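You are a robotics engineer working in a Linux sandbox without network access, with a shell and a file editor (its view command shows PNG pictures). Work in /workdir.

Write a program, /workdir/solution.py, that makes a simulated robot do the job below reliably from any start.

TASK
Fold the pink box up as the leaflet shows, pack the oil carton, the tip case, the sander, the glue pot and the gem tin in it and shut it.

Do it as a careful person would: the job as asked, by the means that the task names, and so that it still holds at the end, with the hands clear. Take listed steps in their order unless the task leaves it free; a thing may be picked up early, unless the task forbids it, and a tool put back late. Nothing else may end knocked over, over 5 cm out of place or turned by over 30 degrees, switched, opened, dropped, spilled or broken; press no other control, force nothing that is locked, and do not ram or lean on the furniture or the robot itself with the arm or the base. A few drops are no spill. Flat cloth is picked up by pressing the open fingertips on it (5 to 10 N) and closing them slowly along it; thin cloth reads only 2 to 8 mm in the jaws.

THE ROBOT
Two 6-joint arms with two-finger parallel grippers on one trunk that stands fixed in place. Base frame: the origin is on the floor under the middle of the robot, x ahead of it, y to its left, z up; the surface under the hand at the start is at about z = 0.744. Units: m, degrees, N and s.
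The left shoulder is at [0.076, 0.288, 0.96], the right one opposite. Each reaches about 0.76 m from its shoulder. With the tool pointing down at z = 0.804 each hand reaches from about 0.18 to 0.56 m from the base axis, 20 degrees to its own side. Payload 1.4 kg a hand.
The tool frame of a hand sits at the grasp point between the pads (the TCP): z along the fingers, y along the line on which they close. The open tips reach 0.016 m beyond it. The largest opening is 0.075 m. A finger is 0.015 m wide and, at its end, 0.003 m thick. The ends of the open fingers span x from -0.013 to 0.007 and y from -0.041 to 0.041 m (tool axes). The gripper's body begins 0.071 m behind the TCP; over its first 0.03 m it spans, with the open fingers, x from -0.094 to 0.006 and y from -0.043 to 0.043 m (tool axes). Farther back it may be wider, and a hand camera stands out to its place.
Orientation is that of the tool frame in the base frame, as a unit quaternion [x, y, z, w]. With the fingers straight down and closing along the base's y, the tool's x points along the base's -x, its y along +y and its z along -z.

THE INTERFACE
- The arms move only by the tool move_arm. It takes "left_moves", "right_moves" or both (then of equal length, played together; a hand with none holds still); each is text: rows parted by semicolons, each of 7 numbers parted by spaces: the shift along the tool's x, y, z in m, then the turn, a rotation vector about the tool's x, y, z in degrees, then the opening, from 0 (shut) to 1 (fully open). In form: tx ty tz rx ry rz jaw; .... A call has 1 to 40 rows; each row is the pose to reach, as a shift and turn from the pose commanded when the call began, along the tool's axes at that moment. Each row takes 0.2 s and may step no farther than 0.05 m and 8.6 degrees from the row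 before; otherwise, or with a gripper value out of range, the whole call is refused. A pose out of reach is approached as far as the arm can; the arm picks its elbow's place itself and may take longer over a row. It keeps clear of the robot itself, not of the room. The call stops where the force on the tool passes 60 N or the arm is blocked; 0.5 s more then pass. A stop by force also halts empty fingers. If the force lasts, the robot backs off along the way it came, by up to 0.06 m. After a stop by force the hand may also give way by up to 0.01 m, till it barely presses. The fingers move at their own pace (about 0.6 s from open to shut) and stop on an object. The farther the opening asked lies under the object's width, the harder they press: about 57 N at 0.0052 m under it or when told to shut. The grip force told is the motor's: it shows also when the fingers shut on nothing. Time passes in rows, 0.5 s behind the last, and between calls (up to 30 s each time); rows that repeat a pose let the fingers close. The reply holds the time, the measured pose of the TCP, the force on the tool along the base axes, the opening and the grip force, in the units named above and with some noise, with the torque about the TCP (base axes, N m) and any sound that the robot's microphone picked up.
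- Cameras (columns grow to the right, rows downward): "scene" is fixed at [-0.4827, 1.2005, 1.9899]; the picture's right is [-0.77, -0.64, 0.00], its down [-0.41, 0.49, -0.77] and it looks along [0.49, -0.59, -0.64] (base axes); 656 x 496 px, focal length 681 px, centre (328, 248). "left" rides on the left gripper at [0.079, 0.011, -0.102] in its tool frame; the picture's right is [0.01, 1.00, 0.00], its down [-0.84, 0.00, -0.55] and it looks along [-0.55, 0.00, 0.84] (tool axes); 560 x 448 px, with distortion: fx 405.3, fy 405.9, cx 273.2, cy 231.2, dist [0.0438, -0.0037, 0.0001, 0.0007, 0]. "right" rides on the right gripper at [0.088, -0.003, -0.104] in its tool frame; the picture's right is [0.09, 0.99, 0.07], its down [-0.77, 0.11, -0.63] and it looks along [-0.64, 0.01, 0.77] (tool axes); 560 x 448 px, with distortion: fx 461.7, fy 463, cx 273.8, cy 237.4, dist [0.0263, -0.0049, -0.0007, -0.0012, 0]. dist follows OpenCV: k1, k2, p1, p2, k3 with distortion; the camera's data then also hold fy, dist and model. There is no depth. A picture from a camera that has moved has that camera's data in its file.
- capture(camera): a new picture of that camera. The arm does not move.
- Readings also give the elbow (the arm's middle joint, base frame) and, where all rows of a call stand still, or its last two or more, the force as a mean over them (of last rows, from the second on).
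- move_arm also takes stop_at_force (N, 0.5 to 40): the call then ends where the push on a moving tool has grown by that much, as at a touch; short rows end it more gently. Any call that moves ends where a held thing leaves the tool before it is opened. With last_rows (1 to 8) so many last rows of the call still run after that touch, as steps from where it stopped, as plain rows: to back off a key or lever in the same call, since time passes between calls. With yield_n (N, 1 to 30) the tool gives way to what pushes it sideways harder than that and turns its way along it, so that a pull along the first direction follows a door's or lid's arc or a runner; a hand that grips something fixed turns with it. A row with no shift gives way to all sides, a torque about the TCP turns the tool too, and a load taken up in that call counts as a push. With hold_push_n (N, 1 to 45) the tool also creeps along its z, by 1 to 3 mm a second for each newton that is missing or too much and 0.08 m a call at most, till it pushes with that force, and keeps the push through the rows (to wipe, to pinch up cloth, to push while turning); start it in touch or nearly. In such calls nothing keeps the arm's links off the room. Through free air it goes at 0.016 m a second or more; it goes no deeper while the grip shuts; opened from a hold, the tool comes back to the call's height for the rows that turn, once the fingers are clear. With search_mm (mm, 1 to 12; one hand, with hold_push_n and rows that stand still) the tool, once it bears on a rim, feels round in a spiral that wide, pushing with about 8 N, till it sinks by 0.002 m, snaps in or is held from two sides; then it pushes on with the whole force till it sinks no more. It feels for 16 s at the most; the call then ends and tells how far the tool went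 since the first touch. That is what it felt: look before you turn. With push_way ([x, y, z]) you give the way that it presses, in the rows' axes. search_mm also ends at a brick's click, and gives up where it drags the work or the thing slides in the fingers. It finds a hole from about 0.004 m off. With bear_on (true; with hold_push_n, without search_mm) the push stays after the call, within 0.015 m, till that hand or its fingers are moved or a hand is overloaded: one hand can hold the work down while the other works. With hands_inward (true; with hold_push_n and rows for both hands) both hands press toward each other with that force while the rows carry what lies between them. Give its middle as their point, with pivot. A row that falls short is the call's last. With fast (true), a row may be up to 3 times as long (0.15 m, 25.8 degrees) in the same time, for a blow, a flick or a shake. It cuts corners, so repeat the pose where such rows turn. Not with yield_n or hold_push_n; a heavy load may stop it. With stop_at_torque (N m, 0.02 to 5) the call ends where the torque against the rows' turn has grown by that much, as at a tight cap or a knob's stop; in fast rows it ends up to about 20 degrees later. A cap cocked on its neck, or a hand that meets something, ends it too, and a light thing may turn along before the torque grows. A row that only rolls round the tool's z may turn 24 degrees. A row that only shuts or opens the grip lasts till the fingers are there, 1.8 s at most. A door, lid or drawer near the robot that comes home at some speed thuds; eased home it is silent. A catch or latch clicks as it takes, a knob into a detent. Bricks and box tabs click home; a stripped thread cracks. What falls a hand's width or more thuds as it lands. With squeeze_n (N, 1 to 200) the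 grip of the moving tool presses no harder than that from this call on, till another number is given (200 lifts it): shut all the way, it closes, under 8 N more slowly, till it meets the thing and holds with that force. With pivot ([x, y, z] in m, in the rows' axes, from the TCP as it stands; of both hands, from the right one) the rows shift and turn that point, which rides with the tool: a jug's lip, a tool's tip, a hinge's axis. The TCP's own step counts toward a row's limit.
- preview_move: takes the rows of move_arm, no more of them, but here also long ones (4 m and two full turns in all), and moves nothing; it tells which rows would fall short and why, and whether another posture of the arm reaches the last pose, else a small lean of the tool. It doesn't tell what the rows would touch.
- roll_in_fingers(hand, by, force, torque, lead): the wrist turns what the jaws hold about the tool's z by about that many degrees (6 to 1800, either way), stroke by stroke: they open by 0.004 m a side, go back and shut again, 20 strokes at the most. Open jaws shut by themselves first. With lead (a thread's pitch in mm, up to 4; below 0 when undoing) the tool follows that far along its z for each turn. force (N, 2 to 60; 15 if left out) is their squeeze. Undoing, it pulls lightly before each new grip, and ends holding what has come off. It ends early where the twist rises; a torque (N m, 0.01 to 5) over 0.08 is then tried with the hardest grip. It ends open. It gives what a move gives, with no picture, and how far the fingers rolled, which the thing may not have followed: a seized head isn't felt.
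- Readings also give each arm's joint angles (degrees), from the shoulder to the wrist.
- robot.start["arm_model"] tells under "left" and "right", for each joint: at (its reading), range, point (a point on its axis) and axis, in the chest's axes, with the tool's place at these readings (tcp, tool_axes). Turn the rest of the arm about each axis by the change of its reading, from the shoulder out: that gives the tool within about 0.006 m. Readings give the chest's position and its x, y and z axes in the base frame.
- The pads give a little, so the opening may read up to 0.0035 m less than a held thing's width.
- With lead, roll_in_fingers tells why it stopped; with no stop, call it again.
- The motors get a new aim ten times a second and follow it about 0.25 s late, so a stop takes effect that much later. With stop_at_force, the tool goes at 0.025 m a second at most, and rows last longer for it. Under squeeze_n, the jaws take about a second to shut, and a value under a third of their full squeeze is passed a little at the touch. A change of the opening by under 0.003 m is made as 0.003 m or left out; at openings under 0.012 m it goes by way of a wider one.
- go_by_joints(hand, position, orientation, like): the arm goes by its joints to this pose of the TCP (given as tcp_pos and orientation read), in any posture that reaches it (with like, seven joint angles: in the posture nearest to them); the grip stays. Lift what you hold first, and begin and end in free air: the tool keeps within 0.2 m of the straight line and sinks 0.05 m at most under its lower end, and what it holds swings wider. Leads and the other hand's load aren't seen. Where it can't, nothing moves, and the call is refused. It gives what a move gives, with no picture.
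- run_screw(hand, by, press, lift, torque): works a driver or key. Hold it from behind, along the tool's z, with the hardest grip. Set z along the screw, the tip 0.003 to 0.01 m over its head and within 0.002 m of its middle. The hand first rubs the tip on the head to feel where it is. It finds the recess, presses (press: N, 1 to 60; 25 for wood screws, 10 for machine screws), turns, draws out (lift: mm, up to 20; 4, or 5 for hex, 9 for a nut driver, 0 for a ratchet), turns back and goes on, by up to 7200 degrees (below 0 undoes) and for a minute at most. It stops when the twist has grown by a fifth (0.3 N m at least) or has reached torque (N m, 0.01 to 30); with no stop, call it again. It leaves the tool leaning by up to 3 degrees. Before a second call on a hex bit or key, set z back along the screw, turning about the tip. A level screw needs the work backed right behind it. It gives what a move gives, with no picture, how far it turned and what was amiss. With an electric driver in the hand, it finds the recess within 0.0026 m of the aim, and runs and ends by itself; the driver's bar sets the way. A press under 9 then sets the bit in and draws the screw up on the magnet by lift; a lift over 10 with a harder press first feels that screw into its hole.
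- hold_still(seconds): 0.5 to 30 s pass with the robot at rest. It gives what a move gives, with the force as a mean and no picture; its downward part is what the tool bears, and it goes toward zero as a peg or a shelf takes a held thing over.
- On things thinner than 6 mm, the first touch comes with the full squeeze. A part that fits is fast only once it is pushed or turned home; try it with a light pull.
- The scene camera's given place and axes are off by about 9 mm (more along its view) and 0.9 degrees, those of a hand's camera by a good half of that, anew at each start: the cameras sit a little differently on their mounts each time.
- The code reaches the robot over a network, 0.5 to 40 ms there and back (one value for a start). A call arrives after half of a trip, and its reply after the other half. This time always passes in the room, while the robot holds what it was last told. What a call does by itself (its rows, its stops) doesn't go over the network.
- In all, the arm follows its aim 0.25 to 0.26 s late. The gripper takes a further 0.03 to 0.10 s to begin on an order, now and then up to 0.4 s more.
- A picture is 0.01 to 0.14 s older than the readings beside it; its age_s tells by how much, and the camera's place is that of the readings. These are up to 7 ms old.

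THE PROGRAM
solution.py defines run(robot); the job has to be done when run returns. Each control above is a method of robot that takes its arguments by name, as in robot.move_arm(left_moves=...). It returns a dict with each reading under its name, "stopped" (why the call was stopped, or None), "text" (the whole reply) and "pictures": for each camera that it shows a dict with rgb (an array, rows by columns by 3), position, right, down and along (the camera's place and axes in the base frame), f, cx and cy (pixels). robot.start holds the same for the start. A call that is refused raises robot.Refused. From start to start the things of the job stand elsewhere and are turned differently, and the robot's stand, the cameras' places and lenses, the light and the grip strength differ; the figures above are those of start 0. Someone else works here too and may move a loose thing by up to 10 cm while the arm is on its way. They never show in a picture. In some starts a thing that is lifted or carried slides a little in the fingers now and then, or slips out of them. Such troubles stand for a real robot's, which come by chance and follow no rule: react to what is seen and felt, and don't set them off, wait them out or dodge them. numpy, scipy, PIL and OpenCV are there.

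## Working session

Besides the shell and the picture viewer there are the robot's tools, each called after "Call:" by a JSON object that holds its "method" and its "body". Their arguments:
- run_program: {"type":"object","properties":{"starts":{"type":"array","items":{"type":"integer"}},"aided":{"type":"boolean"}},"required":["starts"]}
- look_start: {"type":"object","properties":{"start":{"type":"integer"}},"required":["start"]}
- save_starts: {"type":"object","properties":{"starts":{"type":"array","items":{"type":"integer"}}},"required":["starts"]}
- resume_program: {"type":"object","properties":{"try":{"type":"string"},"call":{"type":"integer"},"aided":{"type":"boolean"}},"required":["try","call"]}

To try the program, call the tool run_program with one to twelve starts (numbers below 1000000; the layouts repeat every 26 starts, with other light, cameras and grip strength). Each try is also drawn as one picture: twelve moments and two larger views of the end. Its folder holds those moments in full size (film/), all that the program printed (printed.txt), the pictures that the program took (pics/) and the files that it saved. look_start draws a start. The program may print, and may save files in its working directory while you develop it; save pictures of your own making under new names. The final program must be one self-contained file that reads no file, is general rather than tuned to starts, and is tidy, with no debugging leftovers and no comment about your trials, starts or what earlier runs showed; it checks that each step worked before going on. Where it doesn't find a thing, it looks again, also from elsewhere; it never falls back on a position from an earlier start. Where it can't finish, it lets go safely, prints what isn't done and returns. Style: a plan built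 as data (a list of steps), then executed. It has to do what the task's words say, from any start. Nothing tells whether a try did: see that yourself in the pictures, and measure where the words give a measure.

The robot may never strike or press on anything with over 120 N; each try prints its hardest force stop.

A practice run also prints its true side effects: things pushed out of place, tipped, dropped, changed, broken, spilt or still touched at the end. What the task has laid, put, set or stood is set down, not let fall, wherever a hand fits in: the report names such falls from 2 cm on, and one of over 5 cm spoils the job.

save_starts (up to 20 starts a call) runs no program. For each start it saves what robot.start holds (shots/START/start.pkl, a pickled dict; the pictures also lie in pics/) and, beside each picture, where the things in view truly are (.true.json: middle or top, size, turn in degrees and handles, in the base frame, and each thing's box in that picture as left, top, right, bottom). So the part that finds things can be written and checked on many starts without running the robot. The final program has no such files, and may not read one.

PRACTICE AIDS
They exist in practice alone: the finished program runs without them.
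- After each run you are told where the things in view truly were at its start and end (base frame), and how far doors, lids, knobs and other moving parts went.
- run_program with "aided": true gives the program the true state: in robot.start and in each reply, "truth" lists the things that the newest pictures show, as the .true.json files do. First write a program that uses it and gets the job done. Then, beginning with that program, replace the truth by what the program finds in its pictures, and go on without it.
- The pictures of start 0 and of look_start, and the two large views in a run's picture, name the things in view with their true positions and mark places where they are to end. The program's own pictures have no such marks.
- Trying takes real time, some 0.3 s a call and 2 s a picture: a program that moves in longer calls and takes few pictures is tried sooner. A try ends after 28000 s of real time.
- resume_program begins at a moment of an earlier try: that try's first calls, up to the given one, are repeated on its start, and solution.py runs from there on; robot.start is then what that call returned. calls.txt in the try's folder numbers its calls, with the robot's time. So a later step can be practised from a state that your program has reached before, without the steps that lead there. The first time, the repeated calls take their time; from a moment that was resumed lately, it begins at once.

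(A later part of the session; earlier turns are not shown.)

```bash
cd /workdir && cat src/f_view.py src/g_eyes.py src/h_find.py
```

```text
def lineage(name):
    return [name, *lineage(PANELS[name].parent)] if name else []


class View:
    """A picture freed of distortion, with its camera's pose and the arm's readings at that moment."""

    def __init__(self, camera, picture, q):
        self.camera, self.q = camera, q
        self.focal = np.array([picture["f"], picture.get("fy", picture["f"])])
        self.centre = np.array([picture["cx"], picture["cy"]])
        matrix = np.vstack([np.c_[np.diag(self.focal), self.centre], Z])
        self.rgb = cv2.undistort(np.asarray(picture["rgb"], np.uint8), matrix, np.array(picture.get("dist", [0.0] * 5)))
        self.logs = np.log(cv2.GaussianBlur(self.rgb.astype(np.float32), (0, 0), 0.8) + 12)
        red, green, blue = self.logs.transpose(2, 0, 1)
        self.pink = np.minimum((red + blue) / 2 - green, 0.7 * (red - green) + 0.02)
        self.free = np.zeros(self.pink.shape, np.uint8)  # 1 where no part of the robot is in the way
        self.free[9:-9, 9:-9] = 1
        self.place = self.axes = self.card = None

    def depths(self, points):
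        return (points - self.place) @ self.axes[:, 2]

    def pixels(self, points):
        local = (points - self.place) @ self.axes
        return local[..., :2] / np.maximum(local[..., 2:], 0.01) * self.focal + self.centre

    def on_level(self, pixels, height):
        """Where the rays of these pixels come to a height."""
        rays = ((pixels - self.centre) / self.focal) @ self.axes[:, :2].T + self.axes[:, 2]
        return self.place + rays * (height - self.place[2]) / np.minimum(rays[..., 2:], -0.01)

    @staticmethod
    def sample(image, pixels, order=0):
        return map_coordinates(image, [pixels[..., 1], pixels[..., 0]], order=order)

    def hide(self, balls):
        """Leave out what an arm covers."""
        depths, middles, radii = self.depths(balls), self.pixels(balls), 1.15 * Arm.RADII + 0.003
        ring = rot(Z, np.arange(0, 360, 30))[:, :2, 0]
        for group in Arm.GROUPS:
            rims = [middles[k] + ring * self.focal * radii[k] / depths[k] for k in group if depths[k] > 1.5 * radii[k]]
            if rims:
                cv2.fillConvexPoly(self.free, cv2.convexHull(np.vstack(rims).astype(np.int32)), 0)

    def face(self, box, name):
        """Offset from a panel's middle plane to the face that this camera sees."""
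        turn, shift = box.frame(name)
        return np.sign((self.place - shift) @ turn[:, 2]) * CARD / 2 * Z

    def render(self, box, shrink=1):
        """Picture of the box: each face bears its panel's number, cut edges and the room 0."""
        def remoteness(name):
            covered = name == "floor" or "front ear" in name and box.angles["inner wall"] > 45
            return covered + np.linalg.norm(box.place(name, PANELS[name].outline.mean(0)) - self.place)

        image = np.zeros(np.array(self.pink.shape) // shrink, np.uint8)
        for name in sorted(PANELS, key=remoteness, reverse=True):
            (turn, shift), face, (ends, out) = box.frame(name), self.face(box, name), CUTS[name]
            ends = ends[(((self.place - shift) @ turn - ends[:, 0]) * out).sum(1) > 0]
            rims = np.concatenate([ends + face, ends[:, ::-1] - face], 1)
            for shapes, number in ((rims, 0), ([PANELS[name].outline + face], list(PANELS).index(name) + 1)):
                corners = (self.pixels(box.place(name, shapes)) + 0.5) / shrink - 0.5
                cv2.fillPoly(image, list((corners * 16).astype(np.int32)), number, shift=4)
        return image

    def from_above(self, image, xs, ys, height):
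        """What a picture shows of a level plane: one row for each x, one column for each y."""
        pixels = self.pixels(np.stack(np.meshgrid(xs, ys, height, indexing="ij"), -1)[:, :, 0]).astype(np.float32)
        return cv2.remap(image, pixels, None, cv2.INTER_LINEAR)

    @cached_property
    def votes(self):
        return cv2.resize(self.card * self.free, None, fx=0.5, fy=0.5, interpolation=cv2.INTER_AREA)

    def agreement(self, box):
        """How many more of the pixels on the box's faces are pink than are not."""
        return self.votes[self.render(box, 2) > 0].sum()

    def edges(self, box):
        """The box's edge points that should show: panel names, flat coordinates, and normals in the picture."""
        image, found = self.render(box), []
        for number, (name, panel) in enumerate(PANELS.items(), 1):
            flat, out = panel.border[0] + self.face(box, name), panel.border[1]
            at, beyond, along = self.pixels(box.place(name, [flat, flat + out / 1000, flat + np.cross(out, Z) / 1000]))
            normals = unit(along - at) @ [[0, 1], [-1, 0]]
            normals *= np.sign(((beyond - at) * normals).sum(1, keepdims=True))
            shows = (self.sample(image, at - 2 * normals) == number) & (self.sample(self.free, at) > 0)
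            shows &= (self.sample(image, at + 1.5 * normals) == 0) | (self.sample(image, at + 2.5 * normals) == 0)
            found += [(name, flat[shows], normals[shows])] if shows.any() else []
        return found

    def nearest_edge(self, at, normals, reach):
        """How far along each normal (pixels) the pink ends; not a number where it doesn't."""
        steps = np.arange(-reach - 1.5, reach + 1.6, 0.5)
        line = at[:, None] + normals[:, None] * steps[:, None]
        card, free = self.sample(self.card, line, 1), self.sample(self.free, line)
        drop = (card[:, :-6] - card[:, 6:] + card[:, 2:-4] - card[:, 4:-2]) * free[:, :-6] * free[:, 6:]
        best = np.argmax(drop * np.exp(-0.7 * (steps[3:-3] / reach) ** 2), 1)
        return np.where(drop[np.arange(len(best)), best] > 0.6, steps[3:-3][best], np.nan)


def screws(axes, points):
    """Motions that turn about these axes, as shift of the origin and turn."""
    return np.c_[np.cross(points, axes), axes]


class Eyes:
    """Takes pictures and fits the box to them. Each fit also improves what is known of the cameras.

    A camera's errors: six joint offsets (rad), shift (m) and turn (rad) on its mount, shift of
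    the arm's foot, and the width (pixels) by which pink bleeds over an edge."""

    CAMERAS = (*HANDS, "scene")
    HAND_ERRORS = np.r_[0.015, 0.02, 0.02, 0.035, 0.035, 0.035, [0.004] * 3, [0.006] * 3, [0.004] * 3, 0.5]
    SCENE_ERRORS = np.r_[[0.001] * 6, [0.008] * 3, [0.01] * 3, [0.001] * 3, 0.5]
    JITTER = np.r_[0.0015, 0.002, 0.002, 0.004, 0.004, 0.004, [0.0003] * 3, [0.0005] * 6, 0.3]  # anew in each picture

    def __init__(self, rig):
        self.rig, self.mount = rig, {}
        for camera in self.CAMERAS:
            picture = rig.robot.start["pictures"][camera]
            place, axes = rig.reading(camera) if camera in HANDS else (np.zeros(3), np.eye(3))
            lens = unrotvec(rotvec(np.array([picture["right"], picture["down"], picture["along"]]).T))
            self.mount[camera] = (picture["position"] - place) @ axes, axes.T @ lens
        self.known = np.r_[np.zeros(48), TABLE]  # the cameras' errors, then the table's height
        self.weights = np.diag(np.r_[self.HAND_ERRORS, self.HAND_ERRORS, self.SCENE_ERRORS, 0.008] ** -2)
        self.level = {}  # for each camera, the pinkness that parts card from table

    def errors(self, camera):
        return slice(16 * self.CAMERAS.index(camera), 16 * self.CAMERAS.index(camera) + 16)

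    def seat(self, view, errors):
        """Give a view the pose that these errors mean; return the motion that each of them makes."""
        place, axes, joints = np.zeros(3), np.eye(3), np.zeros((6, 6))
        if view.camera in HANDS:
            arm, q = self.rig.arm[view.camera], view.q + np.degrees(errors[:6])
            (place, axes), joints = arm.forward(q), screws(*arm.hinges(q))
            place = place - arm.shift
        shift, turn = self.mount[view.camera]
        view.place, view.axes = place + errors[12:15] + axes @ (shift + errors[6:9]), axes @ unrotvec(errors[9:12]) @ turn
        return np.vstack([joints, np.c_[axes.T, np.zeros((3, 3))], screws(axes.T, view.place), np.eye(3, 6)])

    def take(self, camera):
        rig = self.rig
        picture = rig.robot.capture(camera=camera)["pictures"][camera]
        view = View(camera, picture, rig.joints(camera) if camera in HANDS else None)
        self.seat(view, self.known[self.errors(camera)])
        for h in HANDS:
            view.hide(rig.arm[h].balls(rig.joints(h) + rig.offset[h], rig.gap(h) / OPENING))
        self.tint(view)
        return view

    def tint(self, view):
        """Mark a view's pixels from 1 for card to -1 for anything else."""
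        level = self.level.get(view.camera)
        if level is None:
            x, y = grid(np.arange(0.3, 0.8, 0.01), np.arange(-0.4, 0.5, 0.01))
            pixels = view.pixels(np.c_[x, y, np.full(len(x), self.known[-1])])
            values = view.sample(view.pink, pixels)[view.sample(view.free, pixels) > 0]
            level = np.percentile(values, 20) + 0.06 if len(values) else 0.06
        view.card = np.clip((view.pink - level) / 0.06, -1, 1).astype(np.float32)

    def see_fingertips(self, hand, views):
        """Correct a camera's seat by where its pictures show the tips of the open fingers."""
        view, mount = copy(views[0]), slice(self.errors(hand).start + 6, self.errors(hand).start + 12)
        brightest = np.exp(np.max([v.logs.mean(2) for v in views], 0))

        def expected(errors, z=0.016):
            view.place, view.axes = self.mount[hand][0] + errors[:3], unrotvec(errors[3:]) @ self.mount[hand][1]
            return view.pixels(np.array([[0.0055, side * 0.0397, z] for side in (1, -1)]))

        seen, span = [], np.arange(-40, 40, 0.5)
        for at, root in zip(expected(self.known[mount]), expected(self.known[mount], 0)):
            window = at + span[:, None, None] * unit(at - root) + span[:, None] * (unit(at - root) @ [[0, 1], [-1, 0]])
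            shades = view.sample(brightest, window, 1)
            parts = cv2.connectedComponents(np.uint8(shades < np.percentile(shades, [1, 70]).mean()))[1]
            finger = parts == np.bincount(parts[0], parts[0] > 0).argmax()
            top = np.flatnonzero(finger.sum(1) > 2).max(initial=0)
            if not (6 < top < len(span) - 3 and 0 < finger[top - 6].sum() < 36):
                return
            seen += list(window[top, round(np.flatnonzero(finger[top - 6]).mean())])
        rows = np.zeros((4, len(self.known)))
        rows[:, mount] = approx_fprime(self.known[mount], lambda errors: expected(errors).ravel(), 1e-5)
        self.weights += rows.T @ rows
        self.known += np.linalg.solve(self.weights, rows.T @ (seen - expected(self.known[mount]).ravel()))

    def learn_levels(self, views, box):
        for camera in {view.camera for view in views}:
            inside, outside = [], []
            for view in (view for view in views if view.camera == camera):
                near = cv2.blur((view.render(box) > 0).astype(np.float32), (9, 9))
                around = cv2.dilate(near, np.ones((25, 25))) > 0.01
                inside += list(view.pink[(near > 0.99) & (view.free > 0)][::7])
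                outside += list(view.pink[around & (near < 0.01) & (view.free > 0)][::3])
            if min(len(inside), len(outside)) > 200:
                self.level[camera] = 0.55 * np.percentile(inside, 25) + 0.45 * np.percentile(outside, 70)

    @staticmethod
    def search(views, box, names, scan=True):
        """Move the box and the named creases until its faces cover the most pink."""
        def best(boxes):
            return max(boxes, key=lambda b: sum(view.agreement(b) for view in views))

        steps = np.diag([0.002, 0.002, 1] + [2] * len(names))
        pairs = [steps[3 + k] - steps[3 + names.index(PANELS[name].parent)]
                 for k, name in enumerate(names) if PANELS[name].parent in names]
        for size in (8, 4, 2, 1):
            for name in names if scan and size > 2 else ():
                box = best([box] + [box.folded({name: angle}) for angle in range(0, 101, 10)])
            for _ in range(4):
                before = box
                for step in (*steps, *pairs):
                    tries = [box.nudged(sign * size * step, names) for sign in (1, -1)]
                    box = best([box] + [b for b in tries if all(-8 < b.angles[name] < 110 for name in names)])
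                if box is before:
                    break
        return box

    def fit(self, views, box, names=(), reaches=(10, 6, 4, 3)):
        """Lay the box's edges on those in the views. Returns it and the share of edge points that fit."""
        start = np.r_[self.known, np.zeros(3 + len(names) + 16 * len(views))]
        prior = block_diag(self.weights, np.diag(np.r_[0.02, 0.02, 5.0, [6] * len(names), np.tile(self.JITTER, len(views))] ** -2))
        state, own = start.copy(), 52 + len(names)

        def current():
            return replace(box, origin=np.r_[box.origin[:2], state[48] + CARD / 2]).nudged(state[49:own], names)

        for reach in reaches:
            now, rows, misses = current(), [np.zeros((0, len(state)))], [np.zeros(0)]
            creases = {n: screws([now.frame(n)[0] @ PANELS[n].hinge], now.place(n, PANELS[n].crease))[0] for n in names}
            for k, view in enumerate(views):
                lasting, passing = self.errors(view.camera), slice(own + 16 * k, own + 16 * k + 16)
                errors = state[lasting] + state[passing]
                motions = np.zeros((len(state), 7))
                motions[lasting] = motions[passing] = block_diag(-self.seat(view, errors), 1)
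                motions[48:51, :3] = Z, X, Y
                motions[51, :6] = np.radians(screws([Z], now.origin))
                for name, flat, normals in view.edges(now):
                    for i, crease in enumerate(names):
                        motions[52 + i, :6] = np.radians(creases[crease]) * (crease in lineage(name))
                    points = now.place(name, flat)
                    at = view.pixels(points)
                    slope = ((view.pixels(points[:, None] + 1e-4 * np.eye(3)) - at[:, None]) * normals[:, None]).sum(2) / 1e-4
                    rows.append(np.c_[slope, np.cross(points, slope), np.ones(len(at))] @ motions.T)
                    misses.append(view.nearest_edge(at + errors[15] * normals, normals, reach))
            rows, misses = np.vstack(rows), np.concatenate(misses)
            count, rows, misses = len(rows), rows[np.isfinite(misses)], misses[np.isfinite(misses)]
            step = np.zeros(len(state))
            for scale in (reach, reach / 2, reach / 3, reach / 4):
                trust = 3 / reach ** 2 / (1 + ((misses - rows @ step) / scale) ** 2)
                weights = prior + rows.T @ (trust[:, None] * rows)
                step = np.linalg.solve(weights, rows.T @ (trust * misses) + prior @ (start - state))
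            state += step
        share = (np.abs(misses - rows @ step) < 1.5).sum() / max(count, 40)
        if share > 0.5:
            self.known, self.weights = state[:49], np.linalg.inv(np.linalg.inv(weights)[:49, :49])
            for h in HANDS:
                errors = self.known[self.errors(h)]
                self.rig.offset[h], self.rig.arm[h].shift = np.degrees(errors[:6]), errors[12:15]
        return current(), share


CELL = 0.004
XS, YS = np.arange(-0.05, 1, CELL), np.arange(-0.7, 0.8, CELL)  # the map of the table


def table_map(views, images, height):
    """Mean of what the views show of a level plane; 0 where none sees it."""
    sums, counts = np.sum([[view.from_above(np.float32(layer * view.free), XS, YS, height) for layer in (image, 1)]
                           for view, image in zip(views, images)], 0)
    return sums / np.maximum(counts, 1)


def match_outline(votes, outlines, turns):
    """Place and turn at which flat outlines best cover a map's votes, and the mean contrast there."""
    half, found = int(max(np.linalg.norm(o, axis=1).max() for o in outlines) / CELL) + 5, []
    for turn in turns:
        inside = np.zeros((2 * half + 1, 2 * half + 1), np.float32)
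        for outline in outlines:
            cv2.fillPoly(inside, [np.int32(((outline @ rot(Z, turn).T)[:, 1::-1] / CELL + half).round())], 1)
        around = cv2.dilate(inside, np.ones((9, 9))) - inside
        score = cv2.filter2D(votes, -1, inside / inside.sum() - around / around.sum())
        i, k = np.unravel_index(score.argmax(), score.shape)
        found.append((score[i, k], XS[i], YS[k], turn))
    return max(found)


def find_blank(views, table):
    votes = table_map(views, [view.card for view in views], table)
    score, x, y, turn = match_outline(votes, [panel.outline for panel in PANELS.values()], range(-180, 180, 4))
    return Box(np.array([x, y, table + CARD / 2]), turn) if score > 0.5 else None


def find_board(views, table):
    """The blue-grey board, as a block as high as the goods on it."""
    images = []
    for view in views:
        blue = view.logs[..., 2] - view.logs[..., 0]
        wood = np.nanpercentile(view.from_above(np.where(view.free, blue, np.nan), XS[90:200], YS[60:280], table), 30)
        images.append(np.clip((blue - wood - 0.3) / 0.15, -1, 1))
    votes, corners = table_map(views, images, table + BOARD), np.array([X + Y, Y - X, -X - Y, X - Y])
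    (score, x, y, turn), size = max((match_outline(votes, [corners * size], range(0, 180, 3)), size)
                                    for size in ([length, 0.058, 0] for length in (0.138, 0.148, 0.158)))
    size = np.add(size, [0.003, 0.003, 0])
    return Block(rot(Z, turn), np.array([x, y, table]), -size, size + (BOARD + GOOD) * Z) if score > 0.5 else None


def find_leaflet(views, table):
    """The leaflet's sheet and foot, found by its three rows of four pink drawings."""
    x, y, turn = grid(np.arange(0.38, 0.8, 0.008), np.arange(0.2, 0.85, 0.008), range(-30, 31, 5))
    lean, (across, up) = rot(Y, 28), grid(0.101 * np.arange(-1.5, 2), [0.048, 0.135, 0.222])
    spots = np.c_[0 * up, across, up] + np.array([0 * Y, 0.05 * Y, -0.05 * Y, 0.045 * Z, -0.045 * Z])[:, None]
    places, score = np.c_[x, y, 0 * x + table], 0
    for view in views:
        pixels = view.pixels(np.einsum("nij,skj->snki", rot(Z, turn) @ lean, spots) + places[:, None])
        pink = view.sample(cv2.blur(view.pink, (5, 5)), pixels)
        contrast = np.clip(pink[0] - np.sort(pink[1:], 0)[2], -0.05, 0.05) * view.sample(view.free, pixels[0])
        score = score + contrast.mean(1)
    best = np.argmax(score)
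    if score[best] < 0.015:
        return None
    frame, low = rot(Z, turn[best]), np.array([0, -0.21, 0])
    return {"leaflet": Block(frame @ lean, places[best], low, np.array([0.01, 0.21, 0.3])),
            "leaflet's foot": Block(frame, places[best], low, np.array([0.195, 0.21, 0.01]))}


@dataclass
class Good:
    """A thing to pack: the middle of its underside, the heading of its length, its length and its width."""

    at: np.ndarray
    turn: float
    length: float
    width: float

    @property
    def round(self):
        return self.length == self.width

    @property
    def block(self):
        half = np.array([self.length, self.width, 0]) / 2 * (0.9 if self.round else 1)
        return Block(rot(Z, self.turn), self.at, -half, half + GOOD * Z)


BOARD, GOOD = 0.007, 0.017  # heights of the board and of the goods
CUBOIDS = {  # length, width, and how a pixel's log colours tell the thing
    "oil carton": (0.070, 0.030, lambda r, g, b: (g - r > 0.3) & (g - b > 0.22)),
    "tip case": (0.068, 0.034, lambda r, g, b: (b - g > 0.33) & (b - r > 0.5)),
    "sander": (0.060, 0.025, lambda r, g, b: (r - g > 0.36) & (g - b > 0.38)),
}
TINS = ("glue pot", "gem tin")


def find_cuboid(view, name, floor):
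    """A coloured thing's footprint is where its outline, taken at its top and at its foot, overlaps."""
    length, width, coloured = CUBOIDS[name]
    mask = cv2.morphologyEx(np.uint8(coloured(*view.logs.transpose(2, 0, 1))) & view.free, cv2.MORPH_OPEN, np.ones((2, 2)))
    found = []
    for contour in cv2.findContours(cv2.morphologyEx(mask, cv2.MORPH_CLOSE, np.ones((7, 7))),
                                    cv2.RETR_EXTERNAL, cv2.CHAIN_APPROX_SIMPLE)[0]:
        hull = cv2.convexHull(contour)[:, 0]
        height = floor(view.on_level(hull.mean(0), TABLE + GOOD))
        top, foot = (np.float32(view.on_level(hull, z)[:, :2] * 1000) for z in (height + GOOD, height))
        area, common = cv2.intersectConvexConvex(top, foot) if len(hull) > 3 else (0, None)
        if area > 500:
            a, b, c, _ = cv2.boxPoints(cv2.minAreaRect(common)) / 1000
            short, long = sorted((b - a, c - b), key=np.linalg.norm)
            good = Good(np.r_[(a + c) / 2, height], heading(long), np.linalg.norm(long), np.linalg.norm(short))
            found.append((max(abs(good.length - length) / 0.015, abs(good.width - width) / 0.01), good))
    miss, good = min(found, key=lambda pair: pair[0], default=(1, None))
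    return good if miss < 1 else None


def find_tins(view, near, floor):
    """The round things: white labels with a darker rim all round, black or golden."""
    span = np.arange(-0.22, 0.22, 0.001)
    logs, free = (view.from_above(image, near[0] + span, near[1] + span, floor(near) + GOOD) for image in (view.logs, view.free))
    white = cv2.blur(cv2.morphologyEx(logs.min(2), cv2.MORPH_CLOSE, np.ones((3, 3))), (2, 2))
    ring = rot(Z, np.arange(0, 360, 22.5))[:, :2, 0]

    def around(image, radius):
        return np.array([np.roll(image, np.int32((way * radius).round()), (0, 1)) for way in ring])

    drop = np.maximum(around(white, 8), around(white, 11)) - np.min([around(white, r) for r in (14, 16, 18)], 0)
    score = np.sort(np.clip(drop, 0, 0.8), 0)[:8].mean(0) * around(free, 19).min(0)
    found = []
    while score.max() > 0.25 and len(found) < 2:
        i, k = np.unravel_index(score.argmax(), score.shape)
        radius = np.hypot(*np.ogrid[-i:len(span) - i, -k:len(span) - k])
        score[radius < 25] = 0
        label = (radius < 19) & (white > np.median(white[radius < 11]) - 0.2)
        at = np.r_[near[:2] + span[0] + np.argwhere(label).mean(0) / 1000, floor(near) + GOOD]
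        at = view.on_level(view.pixels(at), floor(at) + GOOD) - GOOD * Z
        yellow = logs[..., 0] - logs[..., 2]
        golden = np.percentile(yellow[radius < 22], 90) - np.median(yellow[label]) > 0.3
        found.append((TINS[int(golden)], Good(at, 0, 0.035, 0.035)))
    return dict(found[::-1])


def find_goods(view, near, floor):
    goods = {name: find_cuboid(view, name, floor) for name in CUBOIDS} | find_tins(view, near, floor)
    return {name: good for name, good in goods.items() if good}
```

```bash
cd /workdir && cat dev/e25.py dev/e26.py dev/e29.py dev/e30.py dev/mk.sh dev/show.sh dev/O.py dev/S.py dev/V.py; ls runs | tail -12
```

```text
HIDE+=['LBE','RBE','LS','LFE','RFE']
def G(t,f,d,tilt=12): return (-102.5*np.cos(np.radians(t))+2+d*np.tan(np.radians(tilt)),102.5*np.sin(np.radians(t))-d,tilt,45,f,0,-1)
PATH=[(-118,70,18,45,0,0,-1),(-116,3,18,45,0,0,-1),(-100,1,18,45,1,0,-1),(-95,1,18,45,3,0,-1),G(12,6,18,18),G(20,7,18,18),G(30,7,18,18),G(45,4,18,18),G(60,3,18,15),G(75,2,20,15),G(88,2,24,15),G(60,0,24,15),G(35,0,15,15),
E(45,0,0,20,0,0,off=20),E(45,0,0,20,0,1),E(65,2,2,20,0,2),E(85,5,5,20,0,3),E(91,14,12,20,0,5),E(91,30,14,20,20,5),E(91,50,12,20,40,4),E(91,70,12,20,55,5,2),E(91,90,12,20,55,6,2),E(91,110,12,20,55,8,3),
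(10,28,0,0,0,0,0,200),(3,27,0,0,0,0,0,200),(3,27,0,0,0,0,0,200)]+[(3,27,18,0,0,0,0,200),(3,27,0,22,0,0,0,200),(3,27,-14,22,0,0,0,200),(3,27,-14,0,0,0,0,200)]*2+[(3,25,0,75,0,0,0),(3,90,0,75,0,0,0)]
def run(robot):
    b=setup(robot); runpath(b,'right',PATH,quiet=0,lifts={1:0.04,4:0},snap=(1,3))
HIDE+=['LBE','RBE','LS','LFE','RFE']
PATH=[(-85,100,20,0,0,0),E(45,0,0,20,0,0,off=20),E(45,0,0,20,0,1),E(65,2,2,20,0,2),E(85,5,5,20,0,3),E(91,14,12,20,0,5),E(91,30,14,20,20,5),E(91,50,12,20,40,4),E(91,70,12,15,55,5,2),E(91,90,12,10,55,6,2),E(91,100,22,5,55,8,3),
(10,27,0,0,0,0,0,200),(5,27,0,0,0,0,0,200),(3,27,14,0,0,0,0,200)]+[(3,27,0,0,0,-3,0,200),(3,27,-18,0,0,-3,0,200),(3,27,0,22,0,0,0,200),(3,27,14,22,0,0,0,200),(3,27,14,0,0,0,0,200)]*2+[(3,27,-12,0,0,-3,0,200),(3,25,0,75,0,0,0),(3,90,0,75,0,0,0)]
def run(robot):
    b=setup(robot); runpath(b,'right',PATH,quiet=9)
    HIDE[:]=['LS','RS','LFE','RFE','FW','WT','IW']
    if 'click' in b.heard: relocate(b,'left',0.335,0.13,0); raise_lid(b)
HIDE+=['LS','RS','LFE','RFE','FW','WT','IW','LBE','RBE']
SEED.update(LS=90,RS=90,LFE=90,RFE=90,LBE=90,RBE=90,FW=90,WT=90,IW=90,BW=50,LID=43,RW=38)
def run(robot):
    b=setup(robot)
    relocate(b,'left',.315,.04,0)
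    for k,h in (('LW','left'),('RW','right')):
        roll(b,k,h,130); b.snap('scene'); crimp(b,k,h,2); over(b)
    relocate(b,'left',.39,.11,5); over(b); roll(b,'FL','right',115,40); over(b)
    relocate(b,'right',.41,.11,50); b.snap('scene','left','right'); b.rep('end',[])
def run(robot):
    b=XR(robot); b.P=Planner(b); b.snap('scene','left'); box=tbox(b); b.P.table=b.o[2]+0.03; rs=np.random.default_rng(1)
    b.P.obstacles['leaflet']=Block(np.eye(3),np.array([0.46,b.o[1]+0.13,0.74]),np.array([0,0,0.]),np.array([.3,.55,.3]))
    home=dict(b.aim)
    for h in HANDS:
        pic=robot.start['pictures'][h]; p,R=(np.array(robot.start[h+'_tcp_pos']),Rotation.from_quat(robot.start[h+'_orientation']).as_matrix()); c=(pic['position']-p)@R; al=np.array(pic['along'])@R
        o=OTHER[h]; travel(b,box,**{o:Aim(np.array([.25,SIGN[o]*.42,.92]),attitude(SIGN[o]*30,10),1.)}); n=0
        while n<16:
            ax=leaning(rs.uniform(-180,180),rs.uniform(0,70),rs.uniform(-180,180)); d=ax@al
            if d[2]>-0.6: continue
            a=Aim(box.place('floor',[rs.uniform(-.08,.05),rs.uniform(-.04,.04),0])-d*rs.uniform(.26,.4),ax,[1.,0.,.5][n%3],point=c).about(TIP)
            q,room=b.arm[h].inverse(*a.pose)
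            if room<5 or b.P.clearance(b.arm[h].balls(q,1),box).min()<0.02: continue
            r,pr=b.P.route({h:a},box)
            if pr>1 or not b.allows(r,{h:[a]}): continue
            b.travel(r,{h:a}); b.snap(h); n+=1
    b.snap('scene'); b.save(); pickle.dump({k:v for k,v in robot.start.items()},open('start.pkl','wb'))
cd /workdir; cat src/[a-e]_*.py dev/x1.py "$@" dev/tail.py > solution.py; python3 -m py_compile solution.py
cd /workdir; date; R=$(ls -d runs/* | tail -1); echo $R; cat $R/log.txt;  python3 dev/mont.py tmp/a.png ${1:-4} ${2:-0.7} $(ls $R/pics/*.png | grep -v 000_ | tail -${3:-12})
import sys,os; sys.path.insert(0,'/workdir/dev')
exec(open('/workdir/dev/S.py').read()); os.chdir('/workdir/tmp')
exec(open('/workdir/dev/x1.py').read().replace("file=_f,","")); exec(open('/workdir/dev/x2.py').read())
class Fake: start={**start(15),'truth':list(truth(15).values())}; Refused=Exception
def fake(x,y,t,**ang):
    b=XR(Fake); b.P=Planner(b); b.o=np.array([x,y,0.74]); b.B=rot(Z,t)
    return b,Box(b.o+0.0015*Z,t).folded({LONG[k]:v for k,v in ang.items()})
def tryplan(tag,*a):
    builtins.print(tag,end=' ')
    try: return plan(*a,check=False)
    except Failed: pass
def why(b,boxes,ways,touches={}):
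    B={}
    for h,w in ways.items():
        arm=b.arm[h]; out=[]; B[h]=[]
        for a,box in zip(w,boxes):
            q,room=arm.inverse(*a.pose); bl=arm.balls(q,a.jaw); B[h].append(bl); cl=b.P.clearance(bl,box,touches.get(h,tuple(PANELS))); J=np.minimum(q-arm.limits[:,0],arm.limits[:,1]-q)
            out.append((room,J.argmin()+1 if abs(J.min()-room)<1e-6 else 0,cl.min()*1000,cl.argmin(),1000*min((k.distance(bl)-Arm.RADII).min() for k in b.P.BODY)))
        o=np.array(out); i,k,m=o[:,0].argmin(),o[:,2].argmin(),o[:,4].argmin()
        builtins.print('   ',h,'room %.0f J%d @%d'%(o[i,0],o[i,1],i),'clear %.0f ball%d @%d'%(o[k,2],o[k,3],k),'body %.0f @%d'%(o[m,4],m))
    if len(B)>1: g=b.P.gap(*map(np.array,B.values())); builtins.print('    gap %.0f @%d'%(g.min()*1000,g.argmin()))
import glob,pickle,json,re,sys
for _f in sorted(glob.glob('/workdir/src/*.py')): exec(compile(open(_f).read(),_f,'exec'))
from PIL import Image
np.set_printoptions(precision=3, suppress=True, linewidth=200)
def start(s): return pickle.load(open(f'/workdir/shots/{s}/start.pkl','rb'))
def truth(s):
    T={}
    for f in glob.glob(f'/workdir/shots/{s}/pics/*.true.json'): T.update({t['name']:t for t in json.load(open(f))['things']})
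    return T
exec(open('/workdir/dev/S.py').read()); import time
class Replay:
    def __init__(s,run): s.L=pickle.load(open(run+'/log.pkl','rb')); s.start=pickle.load(open(run+'/start.pkl','rb')); s.rig=Rig(s); s.eyes=Eyes(s.rig)
    def capture(s,camera): return {'pictures':{camera:s.e['pic']}}
    def view(s,i): s.e=s.L[i]; s.rig.reply=s.e['read']; return s.eyes.take(s.e['h'])
def overlay(v,box):
    im=v.rgb.copy(); im[v.free==0]=im[v.free==0]//2+np.array([0,60,0],np.uint8)
    for n,flat,nr in v.edges(box):
        at=v.pixels(box.place(n,flat)); m=v.nearest_edge(at,nr,3)
        for a,e in zip(at,m): cv2.circle(im,tuple(np.round(a).astype(int)),1,(0,0,255) if abs(e)<1.6 else (255,255,0),-1)
    return im
def mont(ims,cols,sc=1,out='/workdir/tmp/a.png'):
    ims=[cv2.resize(i,(int(560*sc),int(448*sc)),interpolation=cv2.INTER_AREA) for i in ims]; ims+=[0*ims[0]]*(-len(ims)%cols)
    Image.fromarray(np.vstack([np.hstack(ims[i:i+cols]) for i in range(0,len(ims),cols)])).save(out)
062_start15
063_start15
064_start15
065_start15
066_start15
067_start15
068_start15
069_start15
070_start0
070_start10
070_start15
070_start21
```

View /workdir/start0/pics/000_scene.png

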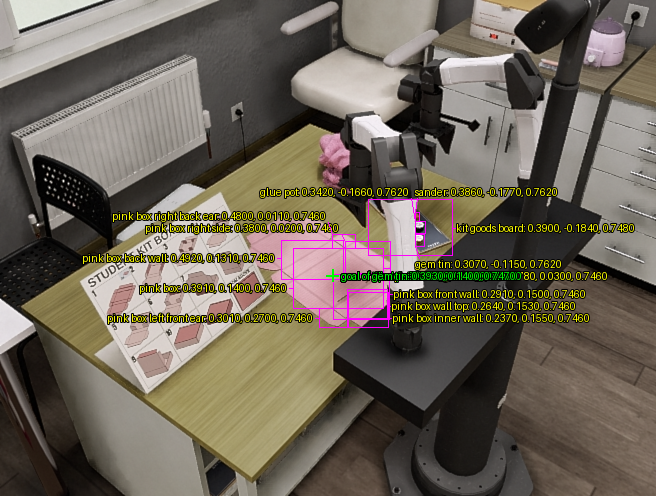

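```bash
cd /workdir && cat dev/e28.py dev/e27.py dev/e23.py dev/tail.py; grep -h -B2 -A3 "left the tool" runs/06[3-9]*/log.txt | head -30 | cut -c1-200; rm -f tmp/a.png; cat tmp/lay.py; python3 tmp/lay.py
```

```text
HIDE+=['LS','RS','LFE','RFE','FW','WT','IW','LBE','RBE','RW']
SEED.update(LS=90,RS=90,LFE=90,RFE=90,LBE=90,RBE=90,FW=90,WT=90,IW=90,BW=37,LID=44,RW=90,LW=63,FL=63)
def run(robot):
    b=setup(robot)
    crimp2(b,'LW','left',3,fwd=.009) or crimp2(b,'LW','left',3,fwd=.016)
    over(b); crimp2(b,'FL','left',7,fwd=.009) or crimp2(b,'FL','left',7,fwd=.018)
    over(b)
HIDE+=['LS','RS','LFE','RFE','FW','WT','IW','LBE','RBE']
RW=[dict(BW=55,LID=40),dict(BW=55,LID=65),dict(BW=52,LID=88,wait=4),dict(BW=50,LID=50),dict(BW=50,LID=48,RW=35),dict(BW=50,LID=48,RW=70,wait=3),dict(BW=50,LID=48,RW=42)]
def run(robot):
    b=setup(robot); relocate(b,'left',0.38,0.12,0); over(b); work(b,'RW','right',RW); crimp(b,'RW','right',0)
    for k in ('LW','FL'):
        over(b); roll(b,k,'left',70); crimp(b,k,'left',0)
    over(b)
def run(robot):
    b=setup(robot)
    for k,t in (('LFE',0),('LBE',1),('RFE',0),('RBE',3)):
        h=HANDS[k[0]=='R']; roll(b,k,h,65); crimp(b,k,h,t); HIDE.append(k)
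    HIDE.clear(); b.snap('scene','left'); b.rep('end',[])
_run=run
def run(robot):
    try: _run(robot)
    except Exception:
        import traceback; print(traceback.format_exc()[-500:])
exec(open('/workdir/dev/S.py').read())
print(list(truth(0)))
im=np.full((4*330,7*260,3),255,np.uint8)
for s in range(26):
    T=truth(s); ox,oy=(s%7)*260,(s//7)*330
    P=lambda p: (int(ox+130-(p[1]-.05)*260),int(oy+310-p[0]*340*260/340))
    b=T['pink box']; box=Box(np.array(b['centre']),b['yaw']+90)
    for k in PANELS: cv2.polylines(im,[np.array([P(p) for p in box.place(k,PANELS[k].outline)])],True,(255,0,200),1)
    for n,t in T.items():
        if 'pink' in n or 'size' not in t: continue
        c=np.array(t.get('centre',t.get('top'))); R=rot(Z,t.get('yaw',0)); sz=np.array(t['size'])/2
        if sz[0]>0.4: continue
        cv2.polylines(im,[np.array([P(c+R@(sz*[a,d,0])) for a,d in ((1,1),(1,-1),(-1,-1),(-1,1))])],True,(0,0,200) if 'board' in n else (0,120,0),1)
    for p in ((.06,.3),(.06,-.3),(.32,0)): cv2.circle(im,P(p),3,(0,0,0),-1)
    cv2.putText(im,str(s),(ox+120,oy+310),0,.6,(0,0,0),1)
Image.fromarray(im).save('tmp/a.png')
['pink box', 'oil carton', 'pink box inside', 'tip case', 'sander', 'glue pot', 'gem tin', 'pink box right front ear', 'pink box front wall', 'pink box right side', 'kit goods board', 'pink box wall top', 'pink box inner wall', 'pink box right back ear', 'pink box back wall', 'pink box left front ear']
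```

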